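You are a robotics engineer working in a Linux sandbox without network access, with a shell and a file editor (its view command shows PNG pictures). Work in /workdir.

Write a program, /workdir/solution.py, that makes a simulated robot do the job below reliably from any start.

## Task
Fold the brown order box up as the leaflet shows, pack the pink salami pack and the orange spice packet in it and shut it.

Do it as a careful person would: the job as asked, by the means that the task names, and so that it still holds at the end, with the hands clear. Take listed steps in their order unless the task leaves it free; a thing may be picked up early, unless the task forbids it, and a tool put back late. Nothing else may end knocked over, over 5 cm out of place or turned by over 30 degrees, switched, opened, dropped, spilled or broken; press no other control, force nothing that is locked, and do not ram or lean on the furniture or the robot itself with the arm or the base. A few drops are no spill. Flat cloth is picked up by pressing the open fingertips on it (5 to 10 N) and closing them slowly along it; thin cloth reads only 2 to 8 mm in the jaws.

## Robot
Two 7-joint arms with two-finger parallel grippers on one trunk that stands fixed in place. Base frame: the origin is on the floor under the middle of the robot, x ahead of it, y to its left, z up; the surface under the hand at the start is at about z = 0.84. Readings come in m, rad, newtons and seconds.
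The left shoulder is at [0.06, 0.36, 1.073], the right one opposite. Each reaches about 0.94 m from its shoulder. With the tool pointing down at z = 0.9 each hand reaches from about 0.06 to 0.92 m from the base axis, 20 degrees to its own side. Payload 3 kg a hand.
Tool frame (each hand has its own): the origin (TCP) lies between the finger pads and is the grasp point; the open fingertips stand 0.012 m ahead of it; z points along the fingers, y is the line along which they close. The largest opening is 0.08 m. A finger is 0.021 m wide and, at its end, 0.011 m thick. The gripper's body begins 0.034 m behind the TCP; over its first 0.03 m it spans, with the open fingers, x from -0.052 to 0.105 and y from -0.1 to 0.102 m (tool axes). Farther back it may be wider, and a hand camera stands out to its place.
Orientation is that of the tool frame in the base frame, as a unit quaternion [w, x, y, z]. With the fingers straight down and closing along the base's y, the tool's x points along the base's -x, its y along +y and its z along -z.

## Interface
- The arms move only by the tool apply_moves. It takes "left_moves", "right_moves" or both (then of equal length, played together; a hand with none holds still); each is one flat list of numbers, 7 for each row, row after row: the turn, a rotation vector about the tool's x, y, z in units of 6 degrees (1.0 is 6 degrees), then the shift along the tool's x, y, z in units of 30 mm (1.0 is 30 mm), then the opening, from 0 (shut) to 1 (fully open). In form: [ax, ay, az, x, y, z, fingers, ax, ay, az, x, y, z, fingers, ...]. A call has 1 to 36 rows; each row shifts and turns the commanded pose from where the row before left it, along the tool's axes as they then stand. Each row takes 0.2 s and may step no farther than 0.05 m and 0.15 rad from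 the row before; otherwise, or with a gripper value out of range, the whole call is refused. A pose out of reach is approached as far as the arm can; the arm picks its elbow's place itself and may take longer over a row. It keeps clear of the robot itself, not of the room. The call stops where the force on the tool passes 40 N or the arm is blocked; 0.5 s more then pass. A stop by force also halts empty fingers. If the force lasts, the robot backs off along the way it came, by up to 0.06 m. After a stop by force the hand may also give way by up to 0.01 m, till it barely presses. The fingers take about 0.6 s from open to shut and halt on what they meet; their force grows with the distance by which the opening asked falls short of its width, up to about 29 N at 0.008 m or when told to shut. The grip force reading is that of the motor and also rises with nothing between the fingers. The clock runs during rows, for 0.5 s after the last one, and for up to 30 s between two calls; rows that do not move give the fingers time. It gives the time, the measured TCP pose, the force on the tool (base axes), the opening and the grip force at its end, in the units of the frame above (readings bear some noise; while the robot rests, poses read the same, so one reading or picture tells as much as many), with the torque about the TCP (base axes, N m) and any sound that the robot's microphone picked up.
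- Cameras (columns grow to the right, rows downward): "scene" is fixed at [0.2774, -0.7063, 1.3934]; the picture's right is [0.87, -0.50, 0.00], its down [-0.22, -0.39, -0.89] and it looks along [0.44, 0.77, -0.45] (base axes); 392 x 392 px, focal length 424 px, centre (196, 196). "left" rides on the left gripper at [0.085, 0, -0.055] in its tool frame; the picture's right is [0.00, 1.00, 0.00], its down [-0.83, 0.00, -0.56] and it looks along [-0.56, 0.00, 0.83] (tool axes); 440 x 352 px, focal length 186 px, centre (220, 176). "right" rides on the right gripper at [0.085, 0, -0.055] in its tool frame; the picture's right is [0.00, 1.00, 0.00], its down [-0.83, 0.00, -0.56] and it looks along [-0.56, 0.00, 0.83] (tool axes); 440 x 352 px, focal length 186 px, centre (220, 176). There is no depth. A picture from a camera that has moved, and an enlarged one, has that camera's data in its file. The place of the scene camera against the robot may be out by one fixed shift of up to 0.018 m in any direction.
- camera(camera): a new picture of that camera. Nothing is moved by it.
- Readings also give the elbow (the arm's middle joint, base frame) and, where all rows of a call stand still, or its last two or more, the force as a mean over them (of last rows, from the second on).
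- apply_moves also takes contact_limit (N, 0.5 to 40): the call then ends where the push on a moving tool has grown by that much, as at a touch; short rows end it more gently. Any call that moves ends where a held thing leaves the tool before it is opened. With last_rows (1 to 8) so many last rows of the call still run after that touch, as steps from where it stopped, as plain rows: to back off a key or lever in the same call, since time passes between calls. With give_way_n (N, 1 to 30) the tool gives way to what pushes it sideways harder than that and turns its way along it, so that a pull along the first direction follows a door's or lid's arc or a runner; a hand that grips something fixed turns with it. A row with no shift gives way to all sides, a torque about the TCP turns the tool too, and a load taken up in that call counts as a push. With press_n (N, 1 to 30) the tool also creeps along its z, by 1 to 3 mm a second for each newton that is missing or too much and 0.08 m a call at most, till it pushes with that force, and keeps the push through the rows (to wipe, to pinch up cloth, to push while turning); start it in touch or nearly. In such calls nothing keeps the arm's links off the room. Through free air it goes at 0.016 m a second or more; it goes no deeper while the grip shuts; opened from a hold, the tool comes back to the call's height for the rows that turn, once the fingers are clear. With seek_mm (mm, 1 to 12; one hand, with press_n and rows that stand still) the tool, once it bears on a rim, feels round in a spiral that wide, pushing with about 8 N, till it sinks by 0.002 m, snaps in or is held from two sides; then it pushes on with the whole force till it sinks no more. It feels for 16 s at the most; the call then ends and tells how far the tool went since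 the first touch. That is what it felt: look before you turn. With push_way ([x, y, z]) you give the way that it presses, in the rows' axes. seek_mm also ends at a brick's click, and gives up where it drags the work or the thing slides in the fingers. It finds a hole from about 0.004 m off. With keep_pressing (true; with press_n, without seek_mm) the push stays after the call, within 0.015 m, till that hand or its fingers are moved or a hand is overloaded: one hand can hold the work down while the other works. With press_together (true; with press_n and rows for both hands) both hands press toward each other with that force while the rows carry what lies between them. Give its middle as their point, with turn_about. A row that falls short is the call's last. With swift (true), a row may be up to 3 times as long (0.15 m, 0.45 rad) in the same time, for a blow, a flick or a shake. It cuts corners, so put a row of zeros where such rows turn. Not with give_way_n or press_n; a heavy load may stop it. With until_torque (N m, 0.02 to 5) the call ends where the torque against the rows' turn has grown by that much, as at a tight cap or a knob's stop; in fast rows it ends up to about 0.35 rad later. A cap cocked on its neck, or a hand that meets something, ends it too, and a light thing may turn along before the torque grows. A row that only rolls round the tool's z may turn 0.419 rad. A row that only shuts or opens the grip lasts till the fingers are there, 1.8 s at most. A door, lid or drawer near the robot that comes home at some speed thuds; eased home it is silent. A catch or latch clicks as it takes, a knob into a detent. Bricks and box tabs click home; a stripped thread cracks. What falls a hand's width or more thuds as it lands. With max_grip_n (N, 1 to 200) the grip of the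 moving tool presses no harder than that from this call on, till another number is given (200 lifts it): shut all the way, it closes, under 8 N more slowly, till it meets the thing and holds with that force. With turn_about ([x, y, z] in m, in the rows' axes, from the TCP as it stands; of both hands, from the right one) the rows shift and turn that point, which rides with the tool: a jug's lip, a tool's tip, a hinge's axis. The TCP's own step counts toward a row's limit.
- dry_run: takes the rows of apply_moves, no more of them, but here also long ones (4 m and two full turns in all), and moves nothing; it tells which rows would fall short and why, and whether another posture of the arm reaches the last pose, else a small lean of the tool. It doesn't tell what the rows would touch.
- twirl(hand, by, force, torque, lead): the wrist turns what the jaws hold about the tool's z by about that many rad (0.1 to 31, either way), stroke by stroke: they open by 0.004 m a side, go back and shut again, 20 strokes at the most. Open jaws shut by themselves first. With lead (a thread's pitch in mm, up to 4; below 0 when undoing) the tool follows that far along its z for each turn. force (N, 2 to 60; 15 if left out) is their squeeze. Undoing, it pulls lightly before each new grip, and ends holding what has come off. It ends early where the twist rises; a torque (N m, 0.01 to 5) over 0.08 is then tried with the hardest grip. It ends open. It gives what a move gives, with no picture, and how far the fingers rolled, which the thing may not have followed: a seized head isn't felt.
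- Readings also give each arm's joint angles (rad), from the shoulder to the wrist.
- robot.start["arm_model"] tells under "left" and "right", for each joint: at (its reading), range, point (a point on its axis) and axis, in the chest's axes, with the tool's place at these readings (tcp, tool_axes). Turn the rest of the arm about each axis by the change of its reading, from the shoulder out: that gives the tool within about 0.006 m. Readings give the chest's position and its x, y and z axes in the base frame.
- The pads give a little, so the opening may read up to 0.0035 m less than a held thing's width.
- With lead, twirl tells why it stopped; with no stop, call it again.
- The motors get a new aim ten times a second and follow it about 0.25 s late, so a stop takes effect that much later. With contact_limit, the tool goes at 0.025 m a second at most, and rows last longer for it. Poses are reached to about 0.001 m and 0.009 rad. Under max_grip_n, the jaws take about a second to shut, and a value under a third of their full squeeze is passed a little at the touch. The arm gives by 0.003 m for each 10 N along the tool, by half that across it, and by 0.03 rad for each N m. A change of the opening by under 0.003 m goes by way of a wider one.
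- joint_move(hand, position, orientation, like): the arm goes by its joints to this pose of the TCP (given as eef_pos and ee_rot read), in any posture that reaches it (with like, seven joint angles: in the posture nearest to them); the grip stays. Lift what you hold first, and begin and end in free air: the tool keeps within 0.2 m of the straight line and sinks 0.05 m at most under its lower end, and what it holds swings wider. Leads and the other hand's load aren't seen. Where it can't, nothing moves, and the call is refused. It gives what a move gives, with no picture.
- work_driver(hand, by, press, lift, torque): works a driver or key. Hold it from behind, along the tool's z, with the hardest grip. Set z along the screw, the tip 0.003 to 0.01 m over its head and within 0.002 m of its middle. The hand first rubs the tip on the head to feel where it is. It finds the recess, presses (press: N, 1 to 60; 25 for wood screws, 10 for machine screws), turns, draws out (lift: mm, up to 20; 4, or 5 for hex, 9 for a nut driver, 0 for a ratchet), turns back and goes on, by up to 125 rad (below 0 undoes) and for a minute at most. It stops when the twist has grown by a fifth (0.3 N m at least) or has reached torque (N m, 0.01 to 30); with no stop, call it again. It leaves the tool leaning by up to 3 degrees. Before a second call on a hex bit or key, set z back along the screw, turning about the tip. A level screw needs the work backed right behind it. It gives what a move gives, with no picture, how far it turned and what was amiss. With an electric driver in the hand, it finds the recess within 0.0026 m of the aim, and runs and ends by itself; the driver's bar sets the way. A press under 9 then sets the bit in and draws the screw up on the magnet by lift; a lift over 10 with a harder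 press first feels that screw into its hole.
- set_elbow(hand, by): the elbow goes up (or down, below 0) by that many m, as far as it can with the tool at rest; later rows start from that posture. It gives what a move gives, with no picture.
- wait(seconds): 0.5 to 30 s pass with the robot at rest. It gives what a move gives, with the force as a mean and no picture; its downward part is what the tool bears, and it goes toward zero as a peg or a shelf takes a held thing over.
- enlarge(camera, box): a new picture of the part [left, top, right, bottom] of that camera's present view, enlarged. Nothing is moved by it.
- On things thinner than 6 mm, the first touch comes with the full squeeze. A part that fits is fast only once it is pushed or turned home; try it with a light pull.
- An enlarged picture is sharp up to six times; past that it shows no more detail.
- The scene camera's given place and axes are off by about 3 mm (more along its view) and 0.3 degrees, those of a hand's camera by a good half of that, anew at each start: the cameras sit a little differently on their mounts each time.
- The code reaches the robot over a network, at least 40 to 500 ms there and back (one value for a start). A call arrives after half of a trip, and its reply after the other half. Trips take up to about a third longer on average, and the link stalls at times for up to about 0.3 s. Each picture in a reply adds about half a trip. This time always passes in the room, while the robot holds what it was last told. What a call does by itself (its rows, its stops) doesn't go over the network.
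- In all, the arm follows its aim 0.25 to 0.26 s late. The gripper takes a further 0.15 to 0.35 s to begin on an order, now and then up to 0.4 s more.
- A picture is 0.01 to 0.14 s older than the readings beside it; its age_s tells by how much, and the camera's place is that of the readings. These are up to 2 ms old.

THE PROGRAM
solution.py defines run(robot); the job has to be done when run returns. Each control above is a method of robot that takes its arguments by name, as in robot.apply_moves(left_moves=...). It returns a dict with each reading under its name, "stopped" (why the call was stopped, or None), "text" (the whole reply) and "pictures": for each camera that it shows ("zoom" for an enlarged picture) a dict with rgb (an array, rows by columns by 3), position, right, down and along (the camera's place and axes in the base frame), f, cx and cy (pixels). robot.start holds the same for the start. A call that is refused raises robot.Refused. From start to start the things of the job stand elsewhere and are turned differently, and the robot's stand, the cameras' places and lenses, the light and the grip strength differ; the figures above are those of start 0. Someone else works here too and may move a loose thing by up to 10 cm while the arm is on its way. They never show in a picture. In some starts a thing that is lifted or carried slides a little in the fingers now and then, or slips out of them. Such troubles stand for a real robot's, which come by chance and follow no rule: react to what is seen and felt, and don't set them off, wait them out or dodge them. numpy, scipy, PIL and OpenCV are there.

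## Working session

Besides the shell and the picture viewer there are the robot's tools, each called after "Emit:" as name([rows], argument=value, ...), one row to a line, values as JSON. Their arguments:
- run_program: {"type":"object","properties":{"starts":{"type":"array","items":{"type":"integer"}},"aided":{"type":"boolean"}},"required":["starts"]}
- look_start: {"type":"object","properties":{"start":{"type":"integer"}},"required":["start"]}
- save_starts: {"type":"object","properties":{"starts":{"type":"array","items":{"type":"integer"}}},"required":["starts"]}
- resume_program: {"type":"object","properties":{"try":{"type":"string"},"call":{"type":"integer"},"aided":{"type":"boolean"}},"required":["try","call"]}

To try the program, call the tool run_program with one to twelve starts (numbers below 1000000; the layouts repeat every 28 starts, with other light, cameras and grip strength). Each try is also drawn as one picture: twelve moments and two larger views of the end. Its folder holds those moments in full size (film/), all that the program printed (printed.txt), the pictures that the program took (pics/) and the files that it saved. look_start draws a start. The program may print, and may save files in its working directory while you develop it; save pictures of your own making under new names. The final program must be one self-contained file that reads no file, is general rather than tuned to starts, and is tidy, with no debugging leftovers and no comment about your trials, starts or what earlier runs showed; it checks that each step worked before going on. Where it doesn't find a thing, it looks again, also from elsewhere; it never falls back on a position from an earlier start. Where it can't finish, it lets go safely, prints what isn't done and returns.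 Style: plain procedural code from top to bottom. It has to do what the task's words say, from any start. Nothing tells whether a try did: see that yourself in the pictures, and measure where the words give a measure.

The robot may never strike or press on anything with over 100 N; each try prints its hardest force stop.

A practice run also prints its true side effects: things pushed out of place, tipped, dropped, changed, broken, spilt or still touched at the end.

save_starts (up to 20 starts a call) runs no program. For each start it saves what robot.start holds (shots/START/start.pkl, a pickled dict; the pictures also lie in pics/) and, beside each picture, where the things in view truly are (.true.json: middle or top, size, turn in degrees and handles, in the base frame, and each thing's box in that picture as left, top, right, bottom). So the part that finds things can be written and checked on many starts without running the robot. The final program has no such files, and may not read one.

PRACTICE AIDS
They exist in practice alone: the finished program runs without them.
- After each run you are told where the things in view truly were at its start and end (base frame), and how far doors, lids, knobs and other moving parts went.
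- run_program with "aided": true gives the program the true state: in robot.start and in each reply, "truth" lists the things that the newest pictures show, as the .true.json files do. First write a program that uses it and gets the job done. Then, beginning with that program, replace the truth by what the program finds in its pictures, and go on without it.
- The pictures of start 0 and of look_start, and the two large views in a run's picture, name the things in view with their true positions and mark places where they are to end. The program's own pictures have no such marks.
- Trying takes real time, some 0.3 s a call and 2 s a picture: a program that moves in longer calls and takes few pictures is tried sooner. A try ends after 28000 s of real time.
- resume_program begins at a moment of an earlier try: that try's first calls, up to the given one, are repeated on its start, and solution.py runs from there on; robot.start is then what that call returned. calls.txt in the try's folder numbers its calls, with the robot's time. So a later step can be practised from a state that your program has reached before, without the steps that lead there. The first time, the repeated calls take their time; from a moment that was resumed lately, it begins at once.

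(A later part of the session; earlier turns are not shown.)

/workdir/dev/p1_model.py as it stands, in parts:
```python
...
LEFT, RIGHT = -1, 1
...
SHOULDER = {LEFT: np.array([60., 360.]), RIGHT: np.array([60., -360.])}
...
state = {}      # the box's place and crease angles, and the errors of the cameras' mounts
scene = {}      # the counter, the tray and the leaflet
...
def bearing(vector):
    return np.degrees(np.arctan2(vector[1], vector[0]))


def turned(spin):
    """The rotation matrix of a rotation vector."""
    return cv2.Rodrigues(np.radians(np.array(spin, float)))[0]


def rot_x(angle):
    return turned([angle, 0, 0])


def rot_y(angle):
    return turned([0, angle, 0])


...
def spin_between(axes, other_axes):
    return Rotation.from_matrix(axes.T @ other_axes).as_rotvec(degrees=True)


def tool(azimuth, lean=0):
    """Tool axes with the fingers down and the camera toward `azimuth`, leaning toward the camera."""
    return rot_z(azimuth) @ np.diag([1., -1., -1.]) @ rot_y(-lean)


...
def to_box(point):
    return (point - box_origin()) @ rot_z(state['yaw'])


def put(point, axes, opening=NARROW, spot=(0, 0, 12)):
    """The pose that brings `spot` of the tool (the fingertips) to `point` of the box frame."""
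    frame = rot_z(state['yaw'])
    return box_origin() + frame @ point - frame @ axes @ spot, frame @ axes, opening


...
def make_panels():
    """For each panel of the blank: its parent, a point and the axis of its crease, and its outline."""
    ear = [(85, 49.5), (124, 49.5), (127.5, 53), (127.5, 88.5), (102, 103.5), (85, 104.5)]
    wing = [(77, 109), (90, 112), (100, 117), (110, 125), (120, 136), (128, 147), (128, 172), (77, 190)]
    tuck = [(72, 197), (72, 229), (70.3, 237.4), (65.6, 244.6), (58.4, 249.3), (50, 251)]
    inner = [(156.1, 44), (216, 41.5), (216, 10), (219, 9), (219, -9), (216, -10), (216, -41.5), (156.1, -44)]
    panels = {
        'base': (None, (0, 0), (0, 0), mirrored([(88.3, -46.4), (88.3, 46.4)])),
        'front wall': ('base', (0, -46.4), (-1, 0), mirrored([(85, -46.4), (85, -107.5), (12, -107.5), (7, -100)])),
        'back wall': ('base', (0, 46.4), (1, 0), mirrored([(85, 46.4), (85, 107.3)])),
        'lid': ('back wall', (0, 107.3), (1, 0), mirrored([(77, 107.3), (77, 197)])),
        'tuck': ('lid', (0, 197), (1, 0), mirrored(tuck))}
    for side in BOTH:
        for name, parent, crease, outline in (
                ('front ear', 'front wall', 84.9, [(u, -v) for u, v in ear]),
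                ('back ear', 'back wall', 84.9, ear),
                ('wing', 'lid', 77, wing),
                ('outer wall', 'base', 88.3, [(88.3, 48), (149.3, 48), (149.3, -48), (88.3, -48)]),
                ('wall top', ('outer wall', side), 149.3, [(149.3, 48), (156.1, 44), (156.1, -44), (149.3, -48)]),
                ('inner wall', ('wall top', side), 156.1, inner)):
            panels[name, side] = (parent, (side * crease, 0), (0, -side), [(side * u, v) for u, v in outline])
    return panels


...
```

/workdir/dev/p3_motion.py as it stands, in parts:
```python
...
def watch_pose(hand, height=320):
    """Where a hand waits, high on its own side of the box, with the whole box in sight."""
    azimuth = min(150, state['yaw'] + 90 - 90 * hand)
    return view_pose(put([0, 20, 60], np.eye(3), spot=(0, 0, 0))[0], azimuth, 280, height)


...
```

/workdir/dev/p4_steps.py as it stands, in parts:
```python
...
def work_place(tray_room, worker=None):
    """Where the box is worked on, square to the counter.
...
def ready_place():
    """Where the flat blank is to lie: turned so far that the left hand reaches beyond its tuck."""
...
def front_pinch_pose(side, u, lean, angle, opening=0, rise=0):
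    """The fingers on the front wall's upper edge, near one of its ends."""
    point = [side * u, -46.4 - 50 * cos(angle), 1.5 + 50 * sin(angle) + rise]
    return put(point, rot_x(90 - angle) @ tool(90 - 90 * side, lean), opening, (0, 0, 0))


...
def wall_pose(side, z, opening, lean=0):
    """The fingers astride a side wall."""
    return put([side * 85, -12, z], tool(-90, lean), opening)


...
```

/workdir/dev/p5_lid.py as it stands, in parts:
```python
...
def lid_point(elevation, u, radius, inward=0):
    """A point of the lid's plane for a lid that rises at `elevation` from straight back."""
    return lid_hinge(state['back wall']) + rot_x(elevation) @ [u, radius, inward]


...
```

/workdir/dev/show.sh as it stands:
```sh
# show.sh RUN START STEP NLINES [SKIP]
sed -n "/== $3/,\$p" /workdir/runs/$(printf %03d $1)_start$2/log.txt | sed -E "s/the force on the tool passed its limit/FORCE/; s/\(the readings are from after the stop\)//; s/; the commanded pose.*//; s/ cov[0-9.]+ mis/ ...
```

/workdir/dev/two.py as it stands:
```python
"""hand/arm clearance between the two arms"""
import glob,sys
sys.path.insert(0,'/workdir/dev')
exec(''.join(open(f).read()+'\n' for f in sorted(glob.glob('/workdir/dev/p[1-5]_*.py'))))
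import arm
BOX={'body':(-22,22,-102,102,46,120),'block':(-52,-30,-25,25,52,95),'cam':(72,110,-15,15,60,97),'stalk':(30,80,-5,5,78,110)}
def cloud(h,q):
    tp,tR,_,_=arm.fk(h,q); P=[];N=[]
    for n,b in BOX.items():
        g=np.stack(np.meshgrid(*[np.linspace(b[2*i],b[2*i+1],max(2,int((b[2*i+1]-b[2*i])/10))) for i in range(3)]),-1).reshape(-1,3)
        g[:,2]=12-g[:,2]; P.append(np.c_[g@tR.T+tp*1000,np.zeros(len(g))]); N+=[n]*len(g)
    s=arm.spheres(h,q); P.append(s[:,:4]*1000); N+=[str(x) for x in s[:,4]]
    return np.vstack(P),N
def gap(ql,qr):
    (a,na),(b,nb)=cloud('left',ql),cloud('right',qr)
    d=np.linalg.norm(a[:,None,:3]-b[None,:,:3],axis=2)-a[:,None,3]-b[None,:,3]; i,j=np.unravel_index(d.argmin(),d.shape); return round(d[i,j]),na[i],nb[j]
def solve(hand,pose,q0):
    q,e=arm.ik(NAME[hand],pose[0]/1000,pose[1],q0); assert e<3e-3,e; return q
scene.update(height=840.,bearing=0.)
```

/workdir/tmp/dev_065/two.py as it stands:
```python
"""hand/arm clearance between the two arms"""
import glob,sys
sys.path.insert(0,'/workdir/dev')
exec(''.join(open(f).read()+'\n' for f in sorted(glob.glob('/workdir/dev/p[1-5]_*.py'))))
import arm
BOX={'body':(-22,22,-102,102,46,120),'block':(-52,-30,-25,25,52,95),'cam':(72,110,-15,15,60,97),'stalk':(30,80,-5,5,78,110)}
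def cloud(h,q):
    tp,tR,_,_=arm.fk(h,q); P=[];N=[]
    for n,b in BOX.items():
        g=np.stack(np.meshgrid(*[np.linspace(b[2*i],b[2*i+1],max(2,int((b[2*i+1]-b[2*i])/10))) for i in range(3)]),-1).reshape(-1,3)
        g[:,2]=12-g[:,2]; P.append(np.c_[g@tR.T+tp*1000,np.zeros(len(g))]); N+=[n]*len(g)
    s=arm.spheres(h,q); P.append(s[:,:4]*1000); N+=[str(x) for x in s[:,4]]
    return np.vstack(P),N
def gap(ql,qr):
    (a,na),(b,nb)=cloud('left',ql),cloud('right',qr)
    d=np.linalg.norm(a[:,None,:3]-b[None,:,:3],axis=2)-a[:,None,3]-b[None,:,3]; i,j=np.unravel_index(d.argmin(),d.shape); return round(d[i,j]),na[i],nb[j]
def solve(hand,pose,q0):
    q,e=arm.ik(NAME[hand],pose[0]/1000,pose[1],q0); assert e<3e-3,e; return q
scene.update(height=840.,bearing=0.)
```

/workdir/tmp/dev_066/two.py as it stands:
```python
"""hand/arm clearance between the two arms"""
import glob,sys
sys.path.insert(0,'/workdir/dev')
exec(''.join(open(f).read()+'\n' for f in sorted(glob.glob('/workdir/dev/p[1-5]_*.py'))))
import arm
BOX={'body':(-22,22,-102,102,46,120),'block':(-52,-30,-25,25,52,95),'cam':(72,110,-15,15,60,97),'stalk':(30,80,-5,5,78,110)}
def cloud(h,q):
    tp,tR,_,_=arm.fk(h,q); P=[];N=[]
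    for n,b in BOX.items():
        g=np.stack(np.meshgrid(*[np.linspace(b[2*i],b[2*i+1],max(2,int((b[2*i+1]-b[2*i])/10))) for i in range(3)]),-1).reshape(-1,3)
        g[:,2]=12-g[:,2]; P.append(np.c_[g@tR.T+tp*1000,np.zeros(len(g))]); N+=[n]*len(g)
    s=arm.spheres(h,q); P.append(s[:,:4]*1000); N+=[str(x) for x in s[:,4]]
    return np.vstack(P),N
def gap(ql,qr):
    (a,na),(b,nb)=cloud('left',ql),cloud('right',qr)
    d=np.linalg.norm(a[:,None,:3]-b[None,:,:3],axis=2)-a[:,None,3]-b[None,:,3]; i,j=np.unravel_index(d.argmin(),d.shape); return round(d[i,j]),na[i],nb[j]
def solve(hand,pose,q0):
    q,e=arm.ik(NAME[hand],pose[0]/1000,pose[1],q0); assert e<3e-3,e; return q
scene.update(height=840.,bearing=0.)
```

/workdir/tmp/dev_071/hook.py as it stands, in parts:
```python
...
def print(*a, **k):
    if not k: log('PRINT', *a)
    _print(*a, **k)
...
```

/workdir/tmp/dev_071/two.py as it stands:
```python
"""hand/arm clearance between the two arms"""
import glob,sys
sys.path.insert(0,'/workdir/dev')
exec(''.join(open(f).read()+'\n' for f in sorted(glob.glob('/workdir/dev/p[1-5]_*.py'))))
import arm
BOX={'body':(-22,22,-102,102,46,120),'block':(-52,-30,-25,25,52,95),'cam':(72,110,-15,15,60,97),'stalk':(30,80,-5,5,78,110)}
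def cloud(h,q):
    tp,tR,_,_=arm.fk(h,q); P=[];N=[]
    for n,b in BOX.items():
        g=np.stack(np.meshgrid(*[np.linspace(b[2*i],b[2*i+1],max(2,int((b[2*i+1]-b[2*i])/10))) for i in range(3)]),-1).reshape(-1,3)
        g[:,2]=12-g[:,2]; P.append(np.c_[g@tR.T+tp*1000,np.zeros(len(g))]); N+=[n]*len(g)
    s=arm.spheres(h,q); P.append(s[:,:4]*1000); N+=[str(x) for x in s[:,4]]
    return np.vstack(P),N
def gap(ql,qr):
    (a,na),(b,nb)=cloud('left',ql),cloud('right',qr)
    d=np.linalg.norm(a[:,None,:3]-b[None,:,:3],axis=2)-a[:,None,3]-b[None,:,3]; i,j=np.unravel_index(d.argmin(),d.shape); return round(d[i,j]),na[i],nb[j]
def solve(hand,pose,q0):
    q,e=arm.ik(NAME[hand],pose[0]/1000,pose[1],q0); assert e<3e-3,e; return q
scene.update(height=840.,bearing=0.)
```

```bash
cd /workdir; sh dev/show.sh 76 85 prepare_right_wing 32; echo; sh dev/show.sh 76 141 survey 32; for s in 1 29 85 113 141; do echo "# $s"; grep -E '!!' runs/076_start$s/log.txt | grep -v "heard\|click" | sed -E "s/ F[-0-9,]+ w[0-9.]+//; s/'hardest press of base, trunk or arm so far: [0-9]+ N'//; s/(left|right) OOR: row [0-9]+ \(//" | grep -v '!! \[\]' | cut -c1-190 | head -14; done
```

```text
== prepare_right_wing call 318 t=659.2 real 1423s
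 319 take_side_wall L -87,-35,84.4 F1,-1,1 w30.0 q-0.5,-0.3,-0.1,2.9,0.4,0.4,-1.0
 320 take_side_wall L -82,-14,36.3 F-0,0,1 w30.0 q-0.4,-0.1,-0.1,2.8,0.6,0.2,-1.1
 321 take_side_wall L -82,-14,36.3 F0,0,-0 w9.1 q-0.4,-0.1,-0.1,2.8,0.6,0.2,-1.1
 322 carry L -83,-11,36.3 F0,0,4 w9.1 q-0.3,-0.1,0.1,2.9,0.6,0.1,-0.8
 323 bear_down L -83,-12,36.2 F1,-2,14 w9.1 q-0.3,-0.1,0.1,2.9,0.6,0.1,-0.8
 324 go_near R 174,22,351.6 F0,0,0 w79.6 q0.1,0.5,1.1,1.4,-0.3,1.1,-0.4
 FIT21 r 436,402,-90.1 FW=88 BW=82 L=-49 m0.39 || err -0.1,-0.6,-0.1 
 327 fold_wing R 152,69,76.4 F0,-0,-0 w79.6 q0.1,1.0,0.9,1.8,-0.4,0.2,-0.6
 328 fold_wing R 112,70,69.3 F1,0,-0 w79.6 q0.2,1.0,0.9,1.7,-0.4,0.2,-0.6
 329 fold_wing R 103,58,107.8 F0,2,-1 w32.4 q0.2,0.9,0.9,1.7,-0.4,0.2,-0.6
 330 fold_wing R 104,67,106.5 F0,1,0 w24.4 q0.0,1.2,1.1,1.6,-0.3,0.4,-0.7
 331 pinch R 104,66,107.0 F0,-0,1 w2.4 q0.0,1.2,1.1,1.6,-0.3,0.4,-0.7
 332 fold_wing R 97,70,110.4 F-3,1,4 w2.4 q0.5,0.8,0.6,1.5,-0.1,0.4,0.4 |  !! ['row 9: the arm would meet the other arm; short by 0.003 m and 0.07 rad)']
PRINT prepare_right_wing: the right hand cannot reach its place
 333 ease_off R 97,70,110.4 F-1,0,5 w2.4 q0.5,0.8,0.6,1.5,-0.1,0.4,0.4
 334 let_go R 97,70,110.5 F-0,0,-0 w17.9 q0.5,0.8,0.6,1.5,-0.1,0.4,0.4
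 335 let_go R 100,70,116.5 F1,1,1 w17.9 q0.5,0.8,0.6,1.5,-0.1,0.5,0.4 |  !! ['row 1: the arm would meet the other arm; short by 0.009 m and 0.0 rad)']
 336 ease_off L -84,-13,38.3 F-0,-1,-0 w9.1 q-0.3,-0.2,0.1,2.9,0.6,0.1,-0.8
 337 let_go L -84,-13,38.3 F-0,-0,-0 w25.1 q-0.3,-0.2,0.1,2.9,0.6,0.1,-0.8
 338 let_go L -203,-29,209.1 F-0,-0,0 w25.1 q-0.6,-0.5,-0.0,2.6,0.2,0.8,-0.8
 339 go_near L -174,21,346.8 F1,-0,-0 w79.7 q-0.3,-0.2,-0.3,2.0,0.2,1.6,-2.2
 341 go_near R 177,18,347.4 F1,-0,0 w79.8 q0.2,0.4,0.9,1.5,-0.1,1.1,-0.5
 FIT22 lr 425,412,-92.6 FW=89 BW=86 L=-39 m0.39 || err 2.2,-0.1,0.4 L-4 RW-22
 344 take_side_wall L -88,-32,85.0 F0,0,-0 w30.2 q-0.5,-0.4,0.1,3.0,0.4,0.3,-0.8
 345 take_side_wall L -82,-15,36.7 F0,0,-0 w30.2 q-0.3,-0.2,0.0,2.9,0.7,0.2,-1.0
 346 take_side_wall L -82,-15,36.6 F0,-0,-0 w8.9 q-0.3,-0.2,0.0,2.9,0.7,0.2,-1.0
 347 carry L -82,-16,36.5 F-0,0,0 w8.9 q-0.3,-0.2,0.1,2.9,0.6,0.1,-0.9
 348 bear_down L -83,-15,36.4 F1,-3,14 w8.9 q-0.3,-0.2,0.0,2.9,0.7,0.1,-0.9
 349 go_near R 176,21,348.0 F1,-1,1 w79.8 q0.2,0.4,0.9,1.5,-0.1,1.1,-0.5
 FIT23 r 433,402,-90.1 FW=88 BW=83 L=-36 TF=-4 m0.44 || err -0.0,-0.0,-0.1 
 352 fold_wing R 151,59,91.0 F0,-1,-0 w79.8 q0.1,0.8,0.9,1.9,-0.0,0.1,-0.9

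== survey call 0 t=0 real 0s
 3 go_near R 363,-314,245.7 F-0,-0,0 w80.0 q1.7,0.3,-0.7,1.7,0.3,1.3,0.7 |  !! ['row 5: the arm would meet the other arm; short by 0.023 m and 0.035 rad)']
PRINT survey: the right hand cannot reach its place
 4 ease_off L 269,-114,306.8 F0,-0,-0 w79.7 q-0.1,-0.8,-0.1,2.5,-0.0,1.4,-0.1
 5 let_go L 269,-114,306.8 F-0,-0,0 w79.7 q-0.1,-0.8,-0.1,2.5,-0.0,1.4,-0.1
 6 let_go L -35,237,355.7 F1,-0,0 w79.7 q-0.4,0.2,-0.8,1.5,0.1,1.5,-1.1
 7 ease_off R 363,-314,245.7 F0,-0,-0 w80.0 q1.7,0.3,-0.7,1.7,0.3,1.3,0.7
 8 let_go R 363,-314,245.8 F-0,0,-0 w80.0 q1.7,0.3,-0.7,1.7,0.3,1.3,0.7
 9 let_go R 365,-313,296.5 F0,-0,-0 w80.0 q1.7,0.3,-0.7,1.6,0.3,1.4,0.8
 12 go_near R 254,-282,239.1 F-0,-0,-1 w80.0 q1.6,0.6,-0.6,1.3,0.4,1.5,0.7
 13 swing_to R 254,-282,239.3 F0,1,0 w80.0 q1.0,0.5,0.3,1.3,-0.0,1.4,0.9
 15 go_near R 348,-379,238.3 F1,1,-0 w80.0 q0.9,0.1,0.3,1.9,0.1,1.3,0.8
 16 swing_to R 348,-379,237.8 F0,-0,1 w80.0 q0.6,0.1,0.6,1.9,0.1,1.3,0.8
 18 go_near R 217,-289,239.8 F-1,1,-0 w80.0 q0.9,0.6,0.6,1.2,-0.2,1.5,1.1
  REFUSED joint_move it found no way there; nothing moved
 21 go_near R 216,-289,239.9 F-0,-0,0 w80.0 q0.9,0.6,0.6,1.2,-0.2,1.5,1.1 |  !! ['row 1: the arm would meet the other arm; short by 0.037 m and 0.0 rad)']
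  REFUSED joint_move it found no way there; nothing moved
PRINT survey: the spice packet was not found
 24 ease_off L -35,238,356.7 F0,-0,0 w79.7 q-0.4,0.2,-0.8,1.5,0.1,1.5,-1.1
 25 let_go L -35,238,356.7 F0,-0,-0 w79.7 q-0.4,0.2,-0.8,1.5,0.1,1.5,-1.1
 26 let_go L -35,236,407.7 F0,0,0 w79.7 q-0.4,0.2,-0.8,1.4,0.2,1.6,-1.1
 27 ease_off R 216,-289,239.9 F0,-0,0 w80.0 q0.9,0.6,0.6,1.2,-0.2,1.5,1.1
 28 let_go R 216,-289,239.9 F-0,0,0 w80.0 q0.9,0.6,0.6,1.2,-0.2,1.5,1.1
 29 let_go R 222,-281,286.8 F-0,0,0 w80.0 q0.9,0.7,0.6,1.0,-0.2,1.6,1.1
 32 go_near R 549,-224,241.5 F0,-0,-1 w80.0 q0.5,0.6,0.5,1.2,-0.2,1.5,0.6
 34 go_near R 915,-784,285.9 F-0,1,-0 w80.0 q-0.2,-0.5,-0.2,2.4,-0.1,1.3,-0.3
 35 go_near L -49,8,315.1 F1,-1,0 w79.7 q-0.4,-0.7,-0.6,2.4,-0.3,1.4,-0.8
 FIT1 l 250,673,-40.6  m0.07 || err -0.4,-1.3,0.4 
 38 feel_counter_top L -30,-1,17.2 F-0,0,1 w4.1 q-0.2,-0.1,-0.9,2.8,-0.3,0.4,-0.9
 39 feel_counter_top L -30,-1,2.8 F-0,-0,1 w3.7 q-0.2,-0.1,-1.0,2.8,-0.1,0.4,-1.0
 40 feel_counter_top L -30,-0,2.8 F0,-2,7 w3.8 q-0.2,-0.1,-1.0,2.8,-0.1,0.4,-1.0
 41 feel_counter_top L -32,-2,98.9 F-1,1,1 w4.1 q-0.4,-0.5,-0.8,2.8,-0.5,0.8,-0.8
# 1
 123 turn_up_front_wall:987 R 70,-129,26.9 q1.2,0.8,0.2,1.9,-2.5,1.3,1.2 |  !! ["row 3: the arm would meet the robot's body; short by 0.025 m and 0.0 rad)"]
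 129 let_go:1591 R 70,-130,27.2 q1.2,0.8,0.2,1.9,-2.5,1.3,1.2 |  !! ["row 1: the arm would meet the robot's body; short by 0.016 m and 0.0 rad)"]
 137 turn_up_front_wall:987 R 67,-127,32.9 q1.2,0.8,0.3,1.9,-2.5,1.3,1.2 |  !! ["row 4: the arm would meet the robot's body; short by 0.03 m and 0.0 rad)"]
 143 let_go:1591 R 68,-128,32.9 q1.2,0.7,0.3,1.9,-2.5,1.3,1.2 |  !! ["row 1: the arm would meet the robot's body; short by 0.016 m and 0.0 rad)"]
 151 turn_up_front_wall:987 R 69,-127,19.2 q1.2,0.8,0.2,1.9,-2.5,1.3,1.2 |  !! ["row 3: the arm would meet the robot's body; short by 0.02 m and 0.0 rad)"]
 157 let_go:1591 R 69,-128,19.0 q1.2,0.8,0.2,1.9,-2.5,1.3,1.2 |  !! ["row 1: the arm would meet the robot's body; short by 0.016 m and 0.0 rad)"]
# 29
 140 turn_up_front_wall:987 R 69,-129,65.0 q1.2,0.7,0.3,2.0,-2.5,1.3,1.1 |  !! ["row 2: the arm would meet the robot's body; short by 0.024 m and 0.0 rad)"]
 146 let_go:1591 R 69,-130,65.2 q1.2,0.7,0.3,2.0,-2.5,1.3,1.1 |  !! ["row 1: the arm would meet the robot's body; short by 0.016 m and 0.0 rad)"]
 154 turn_up_front_wall:987 R 68,-128,65.9 q1.2,0.7,0.3,2.0,-2.5,1.2,1.1 |  !! ["row 2: the arm would meet the robot's body; short by 0.006 m and 0.0 rad)"]
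 160 let_go:1591 R 68,-129,66.3 q1.2,0.7,0.3,2.0,-2.5,1.2,1.1 |  !! ["row 1: the arm would meet the robot's body; short by 0.016 m and 0.0 rad)"]
 168 turn_up_front_wall:987 R 70,-129,59.7 q1.2,0.7,0.3,2.0,-2.5,1.3,1.1 |  !! ["row 2: the arm would meet the robot's body; short by 0.017 m and 0.0 rad)"]
 174 let_go:1591 R 70,-129,59.3 q1.2,0.7,0.3,2.0,-2.5,1.3,1.1 |  !! ["row 1: the arm would meet the robot's body; short by 0.017 m and 0.0 rad)"]
# 85
 297 squeeze_side:1132 L -84,-12,30.0 q0.5,-0.1,-1.1,2.7,-0.1,0.5,-0.5 |  !! ['stopped in row 3 (right hand): the force on the tool passed its limit at 40 N (the readings are from after the 
 306 seat_side_wall:1160 L -86,-10,16.6 q0.8,0.1,-1.4,2.7,0.3,0.4,-0.8 |  !! ['the left forearm leant on something, up to 17 N']
 332 fold_wing:1325 R 97,70,110.4 q0.5,0.8,0.6,1.5,-0.1,0.4,0.4 |  !! ['row 9: the arm would meet the other arm; short by 0.003 m and 0.07 rad)']
 335 let_go:1591 R 100,70,116.5 q0.5,0.8,0.6,1.5,-0.1,0.5,0.4 |  !! ['row 1: the arm would meet the other arm; short by 0.009 m and 0.0 rad)']
 357 fold_wing:1325 R 96,69,110.4 q0.6,0.7,0.4,1.5,0.2,0.5,0.2 |  !! ['row 9: the arm would meet the other arm; short by 0.003 m and 0.07 rad)']
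 360 let_go:1591 R 98,69,111.8 q0.6,0.7,0.4,1.5,0.2,0.5,0.2 |  !! ['row 1: the arm would meet the other arm; short by 0.014 m and 0.0 rad)']
 382 fold_wing:1325 R 96,67,111.5 q0.8,0.7,0.2,1.5,0.3,0.5,0.1 |  !! ['row 10: the arm would meet the other arm; short by 0.004 m and 0.105 rad)']
 385 let_go:1591 R 98,67,113.4 q0.8,0.7,0.2,1.5,0.3,0.5,0.1 |  !! ['row 1: the arm would meet the other arm; short by 0.013 m and 0.0 rad)']
# 113
 126 turn_up_front_wall:987 R 68,-128,41.4 q1.2,0.7,0.3,1.9,-2.5,1.3,1.1 |  !! ["row 3: the arm would meet the robot's body; short by 0.01 m and 0.0 rad)"]
 132 let_go:1591 R 68,-128,41.2 q1.2,0.7,0.3,1.9,-2.5,1.3,1.1 |  !! ["row 1: the arm would meet the robot's body; short by 0.017 m and 0.0 rad)"]
 140 turn_up_front_wall:987 R 68,-129,41.5 q1.2,0.7,0.3,1.9,-2.5,1.3,1.1 |  !! ["row 3: the arm would meet the robot's body; short by 0.01 m and 0.0 rad)"]
 146 let_go:1591 R 68,-129,41.6 q1.2,0.7,0.3,1.9,-2.5,1.3,1.1 |  !! ["row 1: the arm would meet the robot's body; short by 0.017 m and 0.0 rad)"]
 154 turn_up_front_wall:987 R 69,-128,32.6 q1.2,0.7,0.3,1.9,-2.5,1.3,1.1 |  !! ["row 4: the arm would meet the robot's body; short by 0.03 m and 0.0 rad)"]
 160 let_go:1591 R 69,-128,32.7 q1.2,0.8,0.3,1.9,-2.5,1.3,1.1 |  !! ["row 1: the arm would meet the robot's body; short by 0.016 m and 0.0 rad)"]
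# 141
 3 go_near:574 R 363,-314,245.7 q1.7,0.3,-0.7,1.7,0.3,1.3,0.7 |  !! ['row 5: the arm would meet the other arm; short by 0.023 m and 0.035 rad)']
 21 go_near:574 R 216,-289,239.9 q0.9,0.6,0.6,1.2,-0.2,1.5,1.1 |  !! ['row 1: the arm would meet the other arm; short by 0.037 m and 0.0 rad)']
 151 turn_up_front_wall:987 R 66,-131,33.9 q1.2,0.7,0.2,1.9,-2.5,1.3,1.2 |  !! ["row 3: the arm would meet the robot's body; short by 0.03 m and 0.0 rad)"]
 157 let_go:1591 R 66,-133,34.1 q1.2,0.7,0.2,1.9,-2.5,1.3,1.2 |  !! ["row 1: the arm would meet the robot's body; short by 0.014 m and 0.0 rad)"]
 348 seat_side_wall:1160 L -87,-10,16.7 q0.9,0.1,-1.4,2.7,0.3,0.4,-0.8 |  !! ['the left forearm leant on something, up to 16 N']
 349 ease_off:542 L -84,-13,21.4 q1.1,0.1,-1.6,2.7,0.3,0.5,-0.8 |  !! ['the left forearm leant on something, up to 4 N']
 374 fold_wing:1325 R 96,68,110.9 q0.6,0.7,0.4,1.5,0.1,0.5,0.3 |  !! ['row 10: the arm would meet the other arm; short by 0.004 m and 0.105 rad)']
 377 let_go:1591 R 96,68,109.0 q0.6,0.7,0.4,1.5,0.1,0.5,0.3 |  !! ['row 1: the arm would meet the other arm; short by 0.016 m and 0.0 rad)']
 399 fold_wing:1325 R 94,67,110.9 q0.8,0.7,0.2,1.5,0.3,0.5,0.1 |  !! ['row 10: the arm would meet the other arm; short by 0.004 m and 0.105 rad)']
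 402 let_go:1591 R 95,67,111.4 q0.8,0.7,0.2,1.5,0.3,0.5,0.1 |  !! ['row 1: the arm would meet the other arm; short by 0.015 m and 0.0 rad)']
 424 fold_wing:1325 R 95,66,109.8 q0.9,0.7,0.0,1.5,0.5,0.5,0.1 |  !! ['row 10: the arm would meet the other arm; short by 0.004 m and 0.105 rad)']
 427 let_go:1591 R 96,66,114.1 q0.9,0.7,0.0,1.5,0.5,0.5,0.1 |  !! ['row 1: the arm would meet the other arm; short by 0.011 m and 0.0 rad)']
```

```bash
cd /workdir; sh dev/show.sh 76 85 build_left_side 50 | grep -E "hold_front|bear_down|roll_side|squeeze|click|seat|release|carry"; cat > tmp/g5.py <<'E'
exec(open('/workdir/dev/two.py').read())
def gaps(ql,qr,n=4):
    (a,na),(b,nb)=cloud('left',ql),cloud('right',qr)
    d=np.linalg.norm(a[:,None,:3]-b[None,:,:3],axis=2)-a[:,None,3]-b[None,:,3]; na=np.array(na); nb=np.array(nb); out=[]
    for x in set(na):
        for y in set(nb):
            s=d[np.ix_(na==x,nb==y)]; i,j=np.unravel_index(s.argmin(),s.shape); out.append((round(s.min()),x,y,to_box(a[na==x][i,:3]).round().tolist(),to_box(b[nb==y][j,:3]).round().tolist()))
    return sorted(out)[:n]
if __name__=='__main__':
    state.update(x=436,y=402,yaw=-90)
    for g in gaps([-0.3,-0.1,0.1,2.9,0.6,0.1,-0.8],[0.5,0.8,0.6,1.5,-0.1,0.4,0.4]): print(g)
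E
python3 tmp/g5.py; grep -n "^ 297 " runs/076_start85/log.txt | cut -c100-400
```

```text
 252 hold_front_wall R 74,-51,80.1 F0,-0,1 w32.6 q0.5,1.2,1.1,1.2,-0.7,0.9,-1.0
 253 hold_front_wall R 50,-51,39.4 F0,-0,-0 w32.6 q0.5,1.3,1.0,1.1,-0.7,0.9,-1.0
 255 hold_front_wall R 50,-48,40.5 F0,0,1 w2.4 q0.6,1.3,1.0,1.0,-0.6,1.0,-1.0
 256 carry R 50,-48,40.5 F-1,1,-1 w2.4 q0.8,1.2,0.8,1.0,-0.7,0.7,-0.1
 257 bear_down R 50,-48,39.5 F1,-1,10 w2.4 q0.8,1.2,0.8,1.0,-0.7,0.7,-0.1
 293 roll_side L -220,-14,90.4 F0,-0,0 w64.0 q-0.6,0.0,-0.2,2.4,0.0,0.7,-0.8
 294 roll_side L -91,-12,56.0 F-1,1,3 w64.0 q-0.5,-0.1,-0.1,2.7,-0.0,0.6,-0.6
 295 roll_side L -76,-13,51.4 F0,0,2 w31.9 q-0.4,-0.1,-0.1,2.7,-0.0,0.5,-0.5
 296 roll_side L -79,-13,28.6 F1,-0,1 w24.0 q0.5,-0.1,-1.1,2.7,-0.1,0.5,-0.5
 297 squeeze_side L -84,-12,30.0 F3,1,3 w8.7 q0.5,-0.1,-1.1,2.7,-0.1,0.5,-0.5 |  !! ['stopped in row 3 (right hand): FORCE at 40 N 
 298 bear_down R 51,-46,37.7 F2,-1,10 w2.7 q0.8,1.2,0.7,1.0,-0.7,0.6,-0.1
 299 squeeze_side L -84,-11,30.0 F4,-6,22 w8.7 q0.5,-0.1,-1.1,2.7,-0.1,0.5,-0.5
 300 squeeze_side L -84,-11,29.9 F4,-6,22 w8.7 q0.5,-0.1,-1.1,2.7,-0.1,0.5,-0.5
 301 click_home L -84,-11,27.0 F1,-2,13 w9.2 q0.5,-0.0,-1.1,2.7,-0.1,0.5,-0.5 |  !! ['heard: click']
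 303 click_home L -85,-13,27.6 F-1,0,-1 w24.4 q0.5,-0.1,-1.1,2.7,-0.1,0.5,-0.5
(17, np.str_('5.7'), np.str_('body'), [41.0, -76.0, 234.0], [54.0, -11.0, 226.0])
(33, np.str_('6.0'), np.str_('body'), [26.0, -90.0, 230.0], [46.0, -10.0, 217.0])
(46, np.str_('5.5'), np.str_('body'), [50.0, -82.0, 274.0], [76.0, -13.0, 256.0])
(58, np.str_('body'), np.str_('body'), [30.0, -19.0, 147.0], [54.0, 1.0, 196.0])
ped in row 3 (right hand): the force on the tool passed its limit at 40 N (the readings are from after the stop); the commanded pose is now the measured one']
```

```bash
cd /workdir; cat > tmp/g6.py <<'E'
exec(open('/workdir/tmp/g5.py').read().split("if __name__")[0])
state.update(x=421,y=493,yaw=-90)
qr=[0.8,1.2,0.7,1.0,-0.7,0.6,-0.1]
qr=arm.ik('right',front_pinch_pose(RIGHT,56,28,88)[0]/1000,front_pinch_pose(RIGHT,56,28,88)[1],qr)[0]
def fit(pose,q): return arm.ik('left',pose[0]/1000,pose[1],q,80)
for q,z in (([0.8,0.1,-1.4,2.7,0.3,0.4,-0.8],17),([0.5,-0.1,-1.1,2.7,-0.1,0.5,-0.5],30)):
    ql=fit(wall_pose(LEFT,z,24),q)[0]; print(ql.round(2))
    for g in gaps(ql,qr,3): print(g)
print('swivel, left side')
for s in ([-0.4,-0.1,-0.1,2.7,0,0.5,-0.5],[0.3,-0.4,-0.9,2.7,-0.5,0.6,-0.2],[0.5,-0.7,-1.2,2.7,-1,0.8,0.1],[0.6,-1,-1.3,2.7,-1.3,1.0,0.3]):
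    ql,e=fit(wall_pose(LEFT,20,24),s); print(ql.round(2),round(e,4),[g[:3] for g in gaps(ql,qr,2)])
print('wing')
state.update(x=435,y=403,yaw=-90); state['back wall']=82
def pinched(elevation, angle, side=1):
    axes = rot_x(elevation) @ rot_y(-side * angle)
    point = lid_point(elevation, side * 77, 53) + axes @ [side * 37, 0, 0]
    return put(point, axes @ rot_x(-90) @ tool(90 - 90 * side, 52), 0, (0, 0, 0))
QR=[];q=[0.0,1.2,1.1,1.6,-0.3,0.4,-0.7]
for t in np.linspace(0,1,17):
    p=pinched(np.interp(t, (0, 0.4, 1), (72, 48, 55)), 90 * t); q=arm.ik('right',p[0]/1000,p[1],q)[0]; QR.append(q)
for lean in (16,8,24):
  pose = put([-85, -24, 63], tool(-90, lean), 30, (0, 0, -16))
  for s in ([-0.3,-0.1,0.1,2.9,0.6,0.1,-0.8],[-0.2,-0.4,-0.1,2.9,0,0.3,-0.4],[0.3,-0.5,-0.6,2.9,-0.6,0.4,0.],[0.5,-0.7,-0.9,2.8,-1,0.6,0.3],[0.7,-1,-1.1,2.7,-1.3,0.9,0.5]):
    ql,e=fit(pose,s); print(lean,ql.round(2),round(e,4),min(gap(ql,q) for q in QR[6::2]), gap(ql,QR[9]))
E
python3 tmp/g6.py | sed "s/np.str_//g"
```

```text
[ 0.94  0.1  -1.46  2.69  0.24  0.45 -0.73]
(12, ('body'), ('block'), [17.0, -34.0, 112.0], [29.0, -38.0, 112.0])
(20, ('5.7'), ('7.0'), [27.0, -31.0, 236.0], [122.0, -52.0, 175.0])
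(32, ('6.0'), ('7.0'), [11.0, -45.0, 236.0], [122.0, -52.0, 175.0])
[ 0.51 -0.06 -1.08  2.69 -0.12  0.48 -0.47]
(13, ('body'), ('block'), [17.0, -34.0, 113.0], [29.0, -38.0, 112.0])
(31, ('5.7'), ('7.0'), [18.0, -58.0, 249.0], [130.0, -53.0, 190.0])
(36, ('body'), ('body'), [17.0, -34.0, 88.0], [53.0, -33.0, 92.0])
swivel, left side
[-0.43 -0.   -0.13  2.69 -0.    0.45 -0.56] 0.0 [(13, ('body'), ('block')), (24, ('5.7'), ('7.0'))]
[ 0.63 -0.   -1.19  2.69 -0.    0.45 -0.56] 0.0 [(13, ('body'), ('block')), (24, ('5.7'), ('7.0'))]
[ 0.96 -0.51 -1.65  2.63 -0.89  0.68  0.07] 0.0 [(13, ('body'), ('block')), (36, ('body'), ('body'))]
[ 0.94 -0.93 -1.62  2.58 -1.23  1.01  0.26] 0.0 [(13, ('body'), ('block')), (36, ('body'), ('body'))]
wing
16 [-0.31 -0.15  0.07  2.92  0.64  0.13 -0.87] 0.0001 (11, '5.7', '7.0') (36, '5.7', 'body')
16 [ 0.05 -0.17 -0.39  2.95  0.28  0.09 -0.61] 0.0001 (22, '5.5', '5.7') (48, 'body', 'body')
16 [ 0.43 -0.23 -0.96  2.94 -0.44  0.11 -0.1 ] 0.0 (35, 'body', 'body') (48, 'body', 'body')
16 [ 0.72 -0.37 -1.36  2.87 -1.01  0.23  0.3 ] 0.0 (35, 'body', 'body') (48, 'body', 'body')
16 [ 0.84 -0.91 -1.55  2.81 -1.48  0.71  0.56] 0.0 (35, 'body', 'body') (48, 'body', 'body')
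8 [-0.46 -0.16  0.14  2.88  0.23  0.3  -0.54] 0.0 (17, '5.5', '5.7') (43, 'body', 'body')
8 [-0.19 -0.17 -0.17  2.89  0.07  0.29 -0.43] 0.0 (25, '5.5', '5.7') (43, 'body', 'body')
8 [ 0.41 -0.23 -0.88  2.87 -0.39  0.31 -0.11] 0.0001 (25, 'body', 'body') (43, 'body', 'body')
8 [ 0.75 -0.42 -1.32  2.83 -0.86  0.44  0.22] 0.0 (25, 'body', 'body') (43, 'body', 'body')
8 [ 0.9  -0.88 -1.5   2.77 -1.3   0.84  0.49] 0.0 (25, 'body', 'body') (43, 'body', 'body')
24 [ 0.05 -0.11 -0.19  2.83  1.47  0.04 -1.61] 0.0001 (-8, '5.7', 'body') (35, '5.7', 'body')
24 [ 0.6  -0.23 -0.98  3.    0.22 -0.13 -0.63] 0.0001 (32, '5.7', 'cam') (56, 'body', 'body')
24 [ 0.55 -0.19 -1.14  2.98 -0.55 -0.12 -0.06] 0.0 (45, 'block', 'body') (56, 'body', 'body')
24 [ 0.73 -0.2  -1.45  2.89 -1.17 -0.09  0.44] 0.0002 (45, 'block', 'body') (56, 'body', 'body')
24 [ 0.81 -0.93 -1.61  2.84 -1.7   0.59  0.66] 0.0 (45, 'block', 'body') (56, 'body', 'body')
```

```bash
cd /workdir; cat > tmp/g7.py <<'E'
exec(open('/workdir/tmp/g5.py').read().split("if __name__")[0])
scene.update(edge=505,tray=np.array([627.,-239]),leaflet=np.array([778,89.]),bearing=43.7)
def ik0(p,R,q):
    q=np.array(q,float); lim=np.array(arm.AM['left']['range'])
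    for k in range(200):
        tp,tR,P,A=arm.fk('left',q); e=np.r_[p/1000-tp,0.3*Rotation.from_matrix(R@tR.T).as_rotvec()]; n=np.linalg.norm(e)
        if n<3e-4: break
        J=np.r_[np.cross(A,tp-P).T,0.3*A.T]; q=np.clip(q+J.T@np.linalg.solve(J@J.T+1e-4*np.eye(6),e*min(1,0.03/n)),lim[:,0]+.02,lim[:,1]-.02)
    return q,n
def path(q,a,b):
    spin=spin_between(a[1],b[1])
    for t in np.linspace(0,1,14)[1:]: q,e=ik0(a[0]+(b[0]-a[0])*t,a[1]@turned(spin*t),q)
    return q,e
cases={'ready':(ready_place(),lambda:[put([-108,204,60],tool(199)),put([-108,204,1],tool(199))]),
 'left':(work_place(240,LEFT),lambda:[put([-222,-12,135],tool(-90)),put([-222,-12,94],tool(-90)),put([-100,-12,90],tool(-90)),wall_pose(LEFT,20,24)]),
 'leftFW':(work_place(240,LEFT),lambda:[put([-20,-126,110],tool(-90)),put([-20,-116,22],tool(-90)),put([-20,-20,35],tool(-90))]),
 'leftSW':(work_place(240,LEFT),lambda:[put([-85,-40,180],tool(-90,16)),put([-85,-24,50],tool(-90,16))]),
 'right':(work_place(240,RIGHT),lambda:[put([-85,-40,180],tool(-90,16)),put([-85,-24,50],tool(-90,16))]),
 'none':(work_place(240),lambda:[put([-170,70,160],tool(180,45)),put([-112,70,70],tool(180,45))])}
for sd in ((1.3,-0.9,-1.2,-0.6,0.5),(1.1,-1.2,-0.9,-0.6,0.5),(1.5,-1.2,-1.1,-0.7,0.5)):
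  print(sd)
  for n,(g,f) in cases.items():
    state.update(zip(('x','y','yaw'),g)); w=watch_pose(LEFT); place,axes,_=w; hand=LEFT
    slew = hand * np.radians(bearing((place - 210 * axes[:, 2])[:2] - SHOULDER[hand]))
    roll = (slew - hand * np.radians(bearing(axes[:, 1]) - 90) + np.pi) % (2 * np.pi) - np.pi
    q,e=ik0(w[0],w[1],[slew+sd[0],sd[1],sd[2],2.2,sd[3],1.6,roll+sd[4]]); s=f'{n:7s} slew {slew:.1f} {q.round(1)} {e*1000:.0f}'
    for p in f(): q,e=path(q,w,p); w=p
    print(s,'->',q.round(1),round(e*1000))
E
python3 tmp/g7.py
```

```text
(1.3, -0.9, -1.2, -0.6, 0.5)
ready   slew -1.3 [-0.3 -1.3 -0.6  2.6 -0.2  1.6 -1.1] 0 -> [ 0.1 -0.  -1.1  2.8 -0.1  0.4 -0.8] 0
left    slew -0.8 [ 0.9 -0.7 -1.3  1.8 -0.4  1.7 -1.8] 0 -> [ 0.8 -0.  -1.4  2.7 -0.   0.4 -0.5] 0
leftFW  slew -0.8 [ 0.9 -0.7 -1.3  1.8 -0.4  1.7 -1.8] 0 -> [ 0.6 -0.3 -1.1  2.8 -0.5  0.5 -0. ] 0
leftSW  slew -0.8 [ 0.9 -0.7 -1.3  1.8 -0.4  1.7 -1.8] 0 -> [ 0.4 -0.3 -1.1  2.9 -0.3  0.2 -0.5] 0
right   slew -0.6 [ 0.9 -0.8 -1.1  1.9 -0.3  1.6 -1.6] 0 -> [ 0.3 -0.3 -0.8  3.  -0.4  0.2 -0.1] 0
none    slew -1.2 [ 0.  -1.1 -0.7  2.4 -0.3  1.6 -1.3] 0 -> [ 0.3 -1.1 -1.6  2.7 -0.5  0.8 -1.5] 0
(1.1, -1.2, -0.9, -0.6, 0.5)
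ready   slew -1.3 [-0.3 -1.3 -0.6  2.6 -0.2  1.6 -1.1] 0 -> [ 0.1 -0.  -1.1  2.8 -0.1  0.4 -0.8] 0
left    slew -0.8 [ 0.9 -0.8 -1.3  1.8 -0.4  1.7 -1.8] 0 -> [ 0.9 -0.  -1.5  2.7 -0.   0.4 -0.5] 0
leftFW  slew -0.8 [ 0.9 -0.8 -1.3  1.8 -0.4  1.7 -1.8] 0 -> [ 0.6 -0.3 -1.1  2.8 -0.5  0.5 -0. ] 0
leftSW  slew -0.8 [ 0.9 -0.8 -1.3  1.8 -0.4  1.7 -1.8] 0 -> [ 0.4 -0.3 -1.1  2.9 -0.4  0.2 -0.4] 0
right   slew -0.6 [ 0.9 -0.8 -1.1  1.9 -0.4  1.7 -1.6] 0 -> [ 0.3 -0.3 -0.8  3.  -0.5  0.2 -0.1] 0
none    slew -1.2 [ 0.  -1.1 -0.7  2.4 -0.3  1.6 -1.2] 0 -> [ 0.3 -1.1 -1.6  2.7 -0.5  0.8 -1.5] 0
(1.5, -1.2, -1.1, -0.7, 0.5)
ready   slew -1.3 [-0.1 -1.4 -0.6  2.5 -0.3  1.7 -0.9] 0 -> [ 0.5 -0.3 -1.6  2.8 -0.6  0.5 -0.4] 0
left    slew -0.8 [ 1.  -0.9 -1.2  1.7 -0.5  1.8 -1.7] 0 -> [ 1.  -0.3 -1.6  2.7 -0.7  0.6 -0.1] 0
leftFW  slew -0.8 [ 1.  -0.9 -1.2  1.7 -0.5  1.8 -1.7] 0 -> [ 0.6 -0.3 -1.1  2.8 -0.5  0.5 -0. ] 0
leftSW  slew -0.8 [ 1.  -0.9 -1.2  1.7 -0.5  1.8 -1.7] 0 -> [ 0.5 -0.4 -1.3  2.8 -0.7  0.3 -0.2] 0
right   slew -0.6 [ 1.  -1.  -1.1  1.9 -0.5  1.7 -1.5] 0 -> [ 0.4 -0.4 -1.1  2.9 -0.8  0.2  0.1] 0
none    slew -1.2 [ 0.1 -1.2 -0.8  2.4 -0.4  1.7 -1.1] 0 -> [ 0.3 -1.3 -1.7  2.7 -0.8  1.  -1.3] 0
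```

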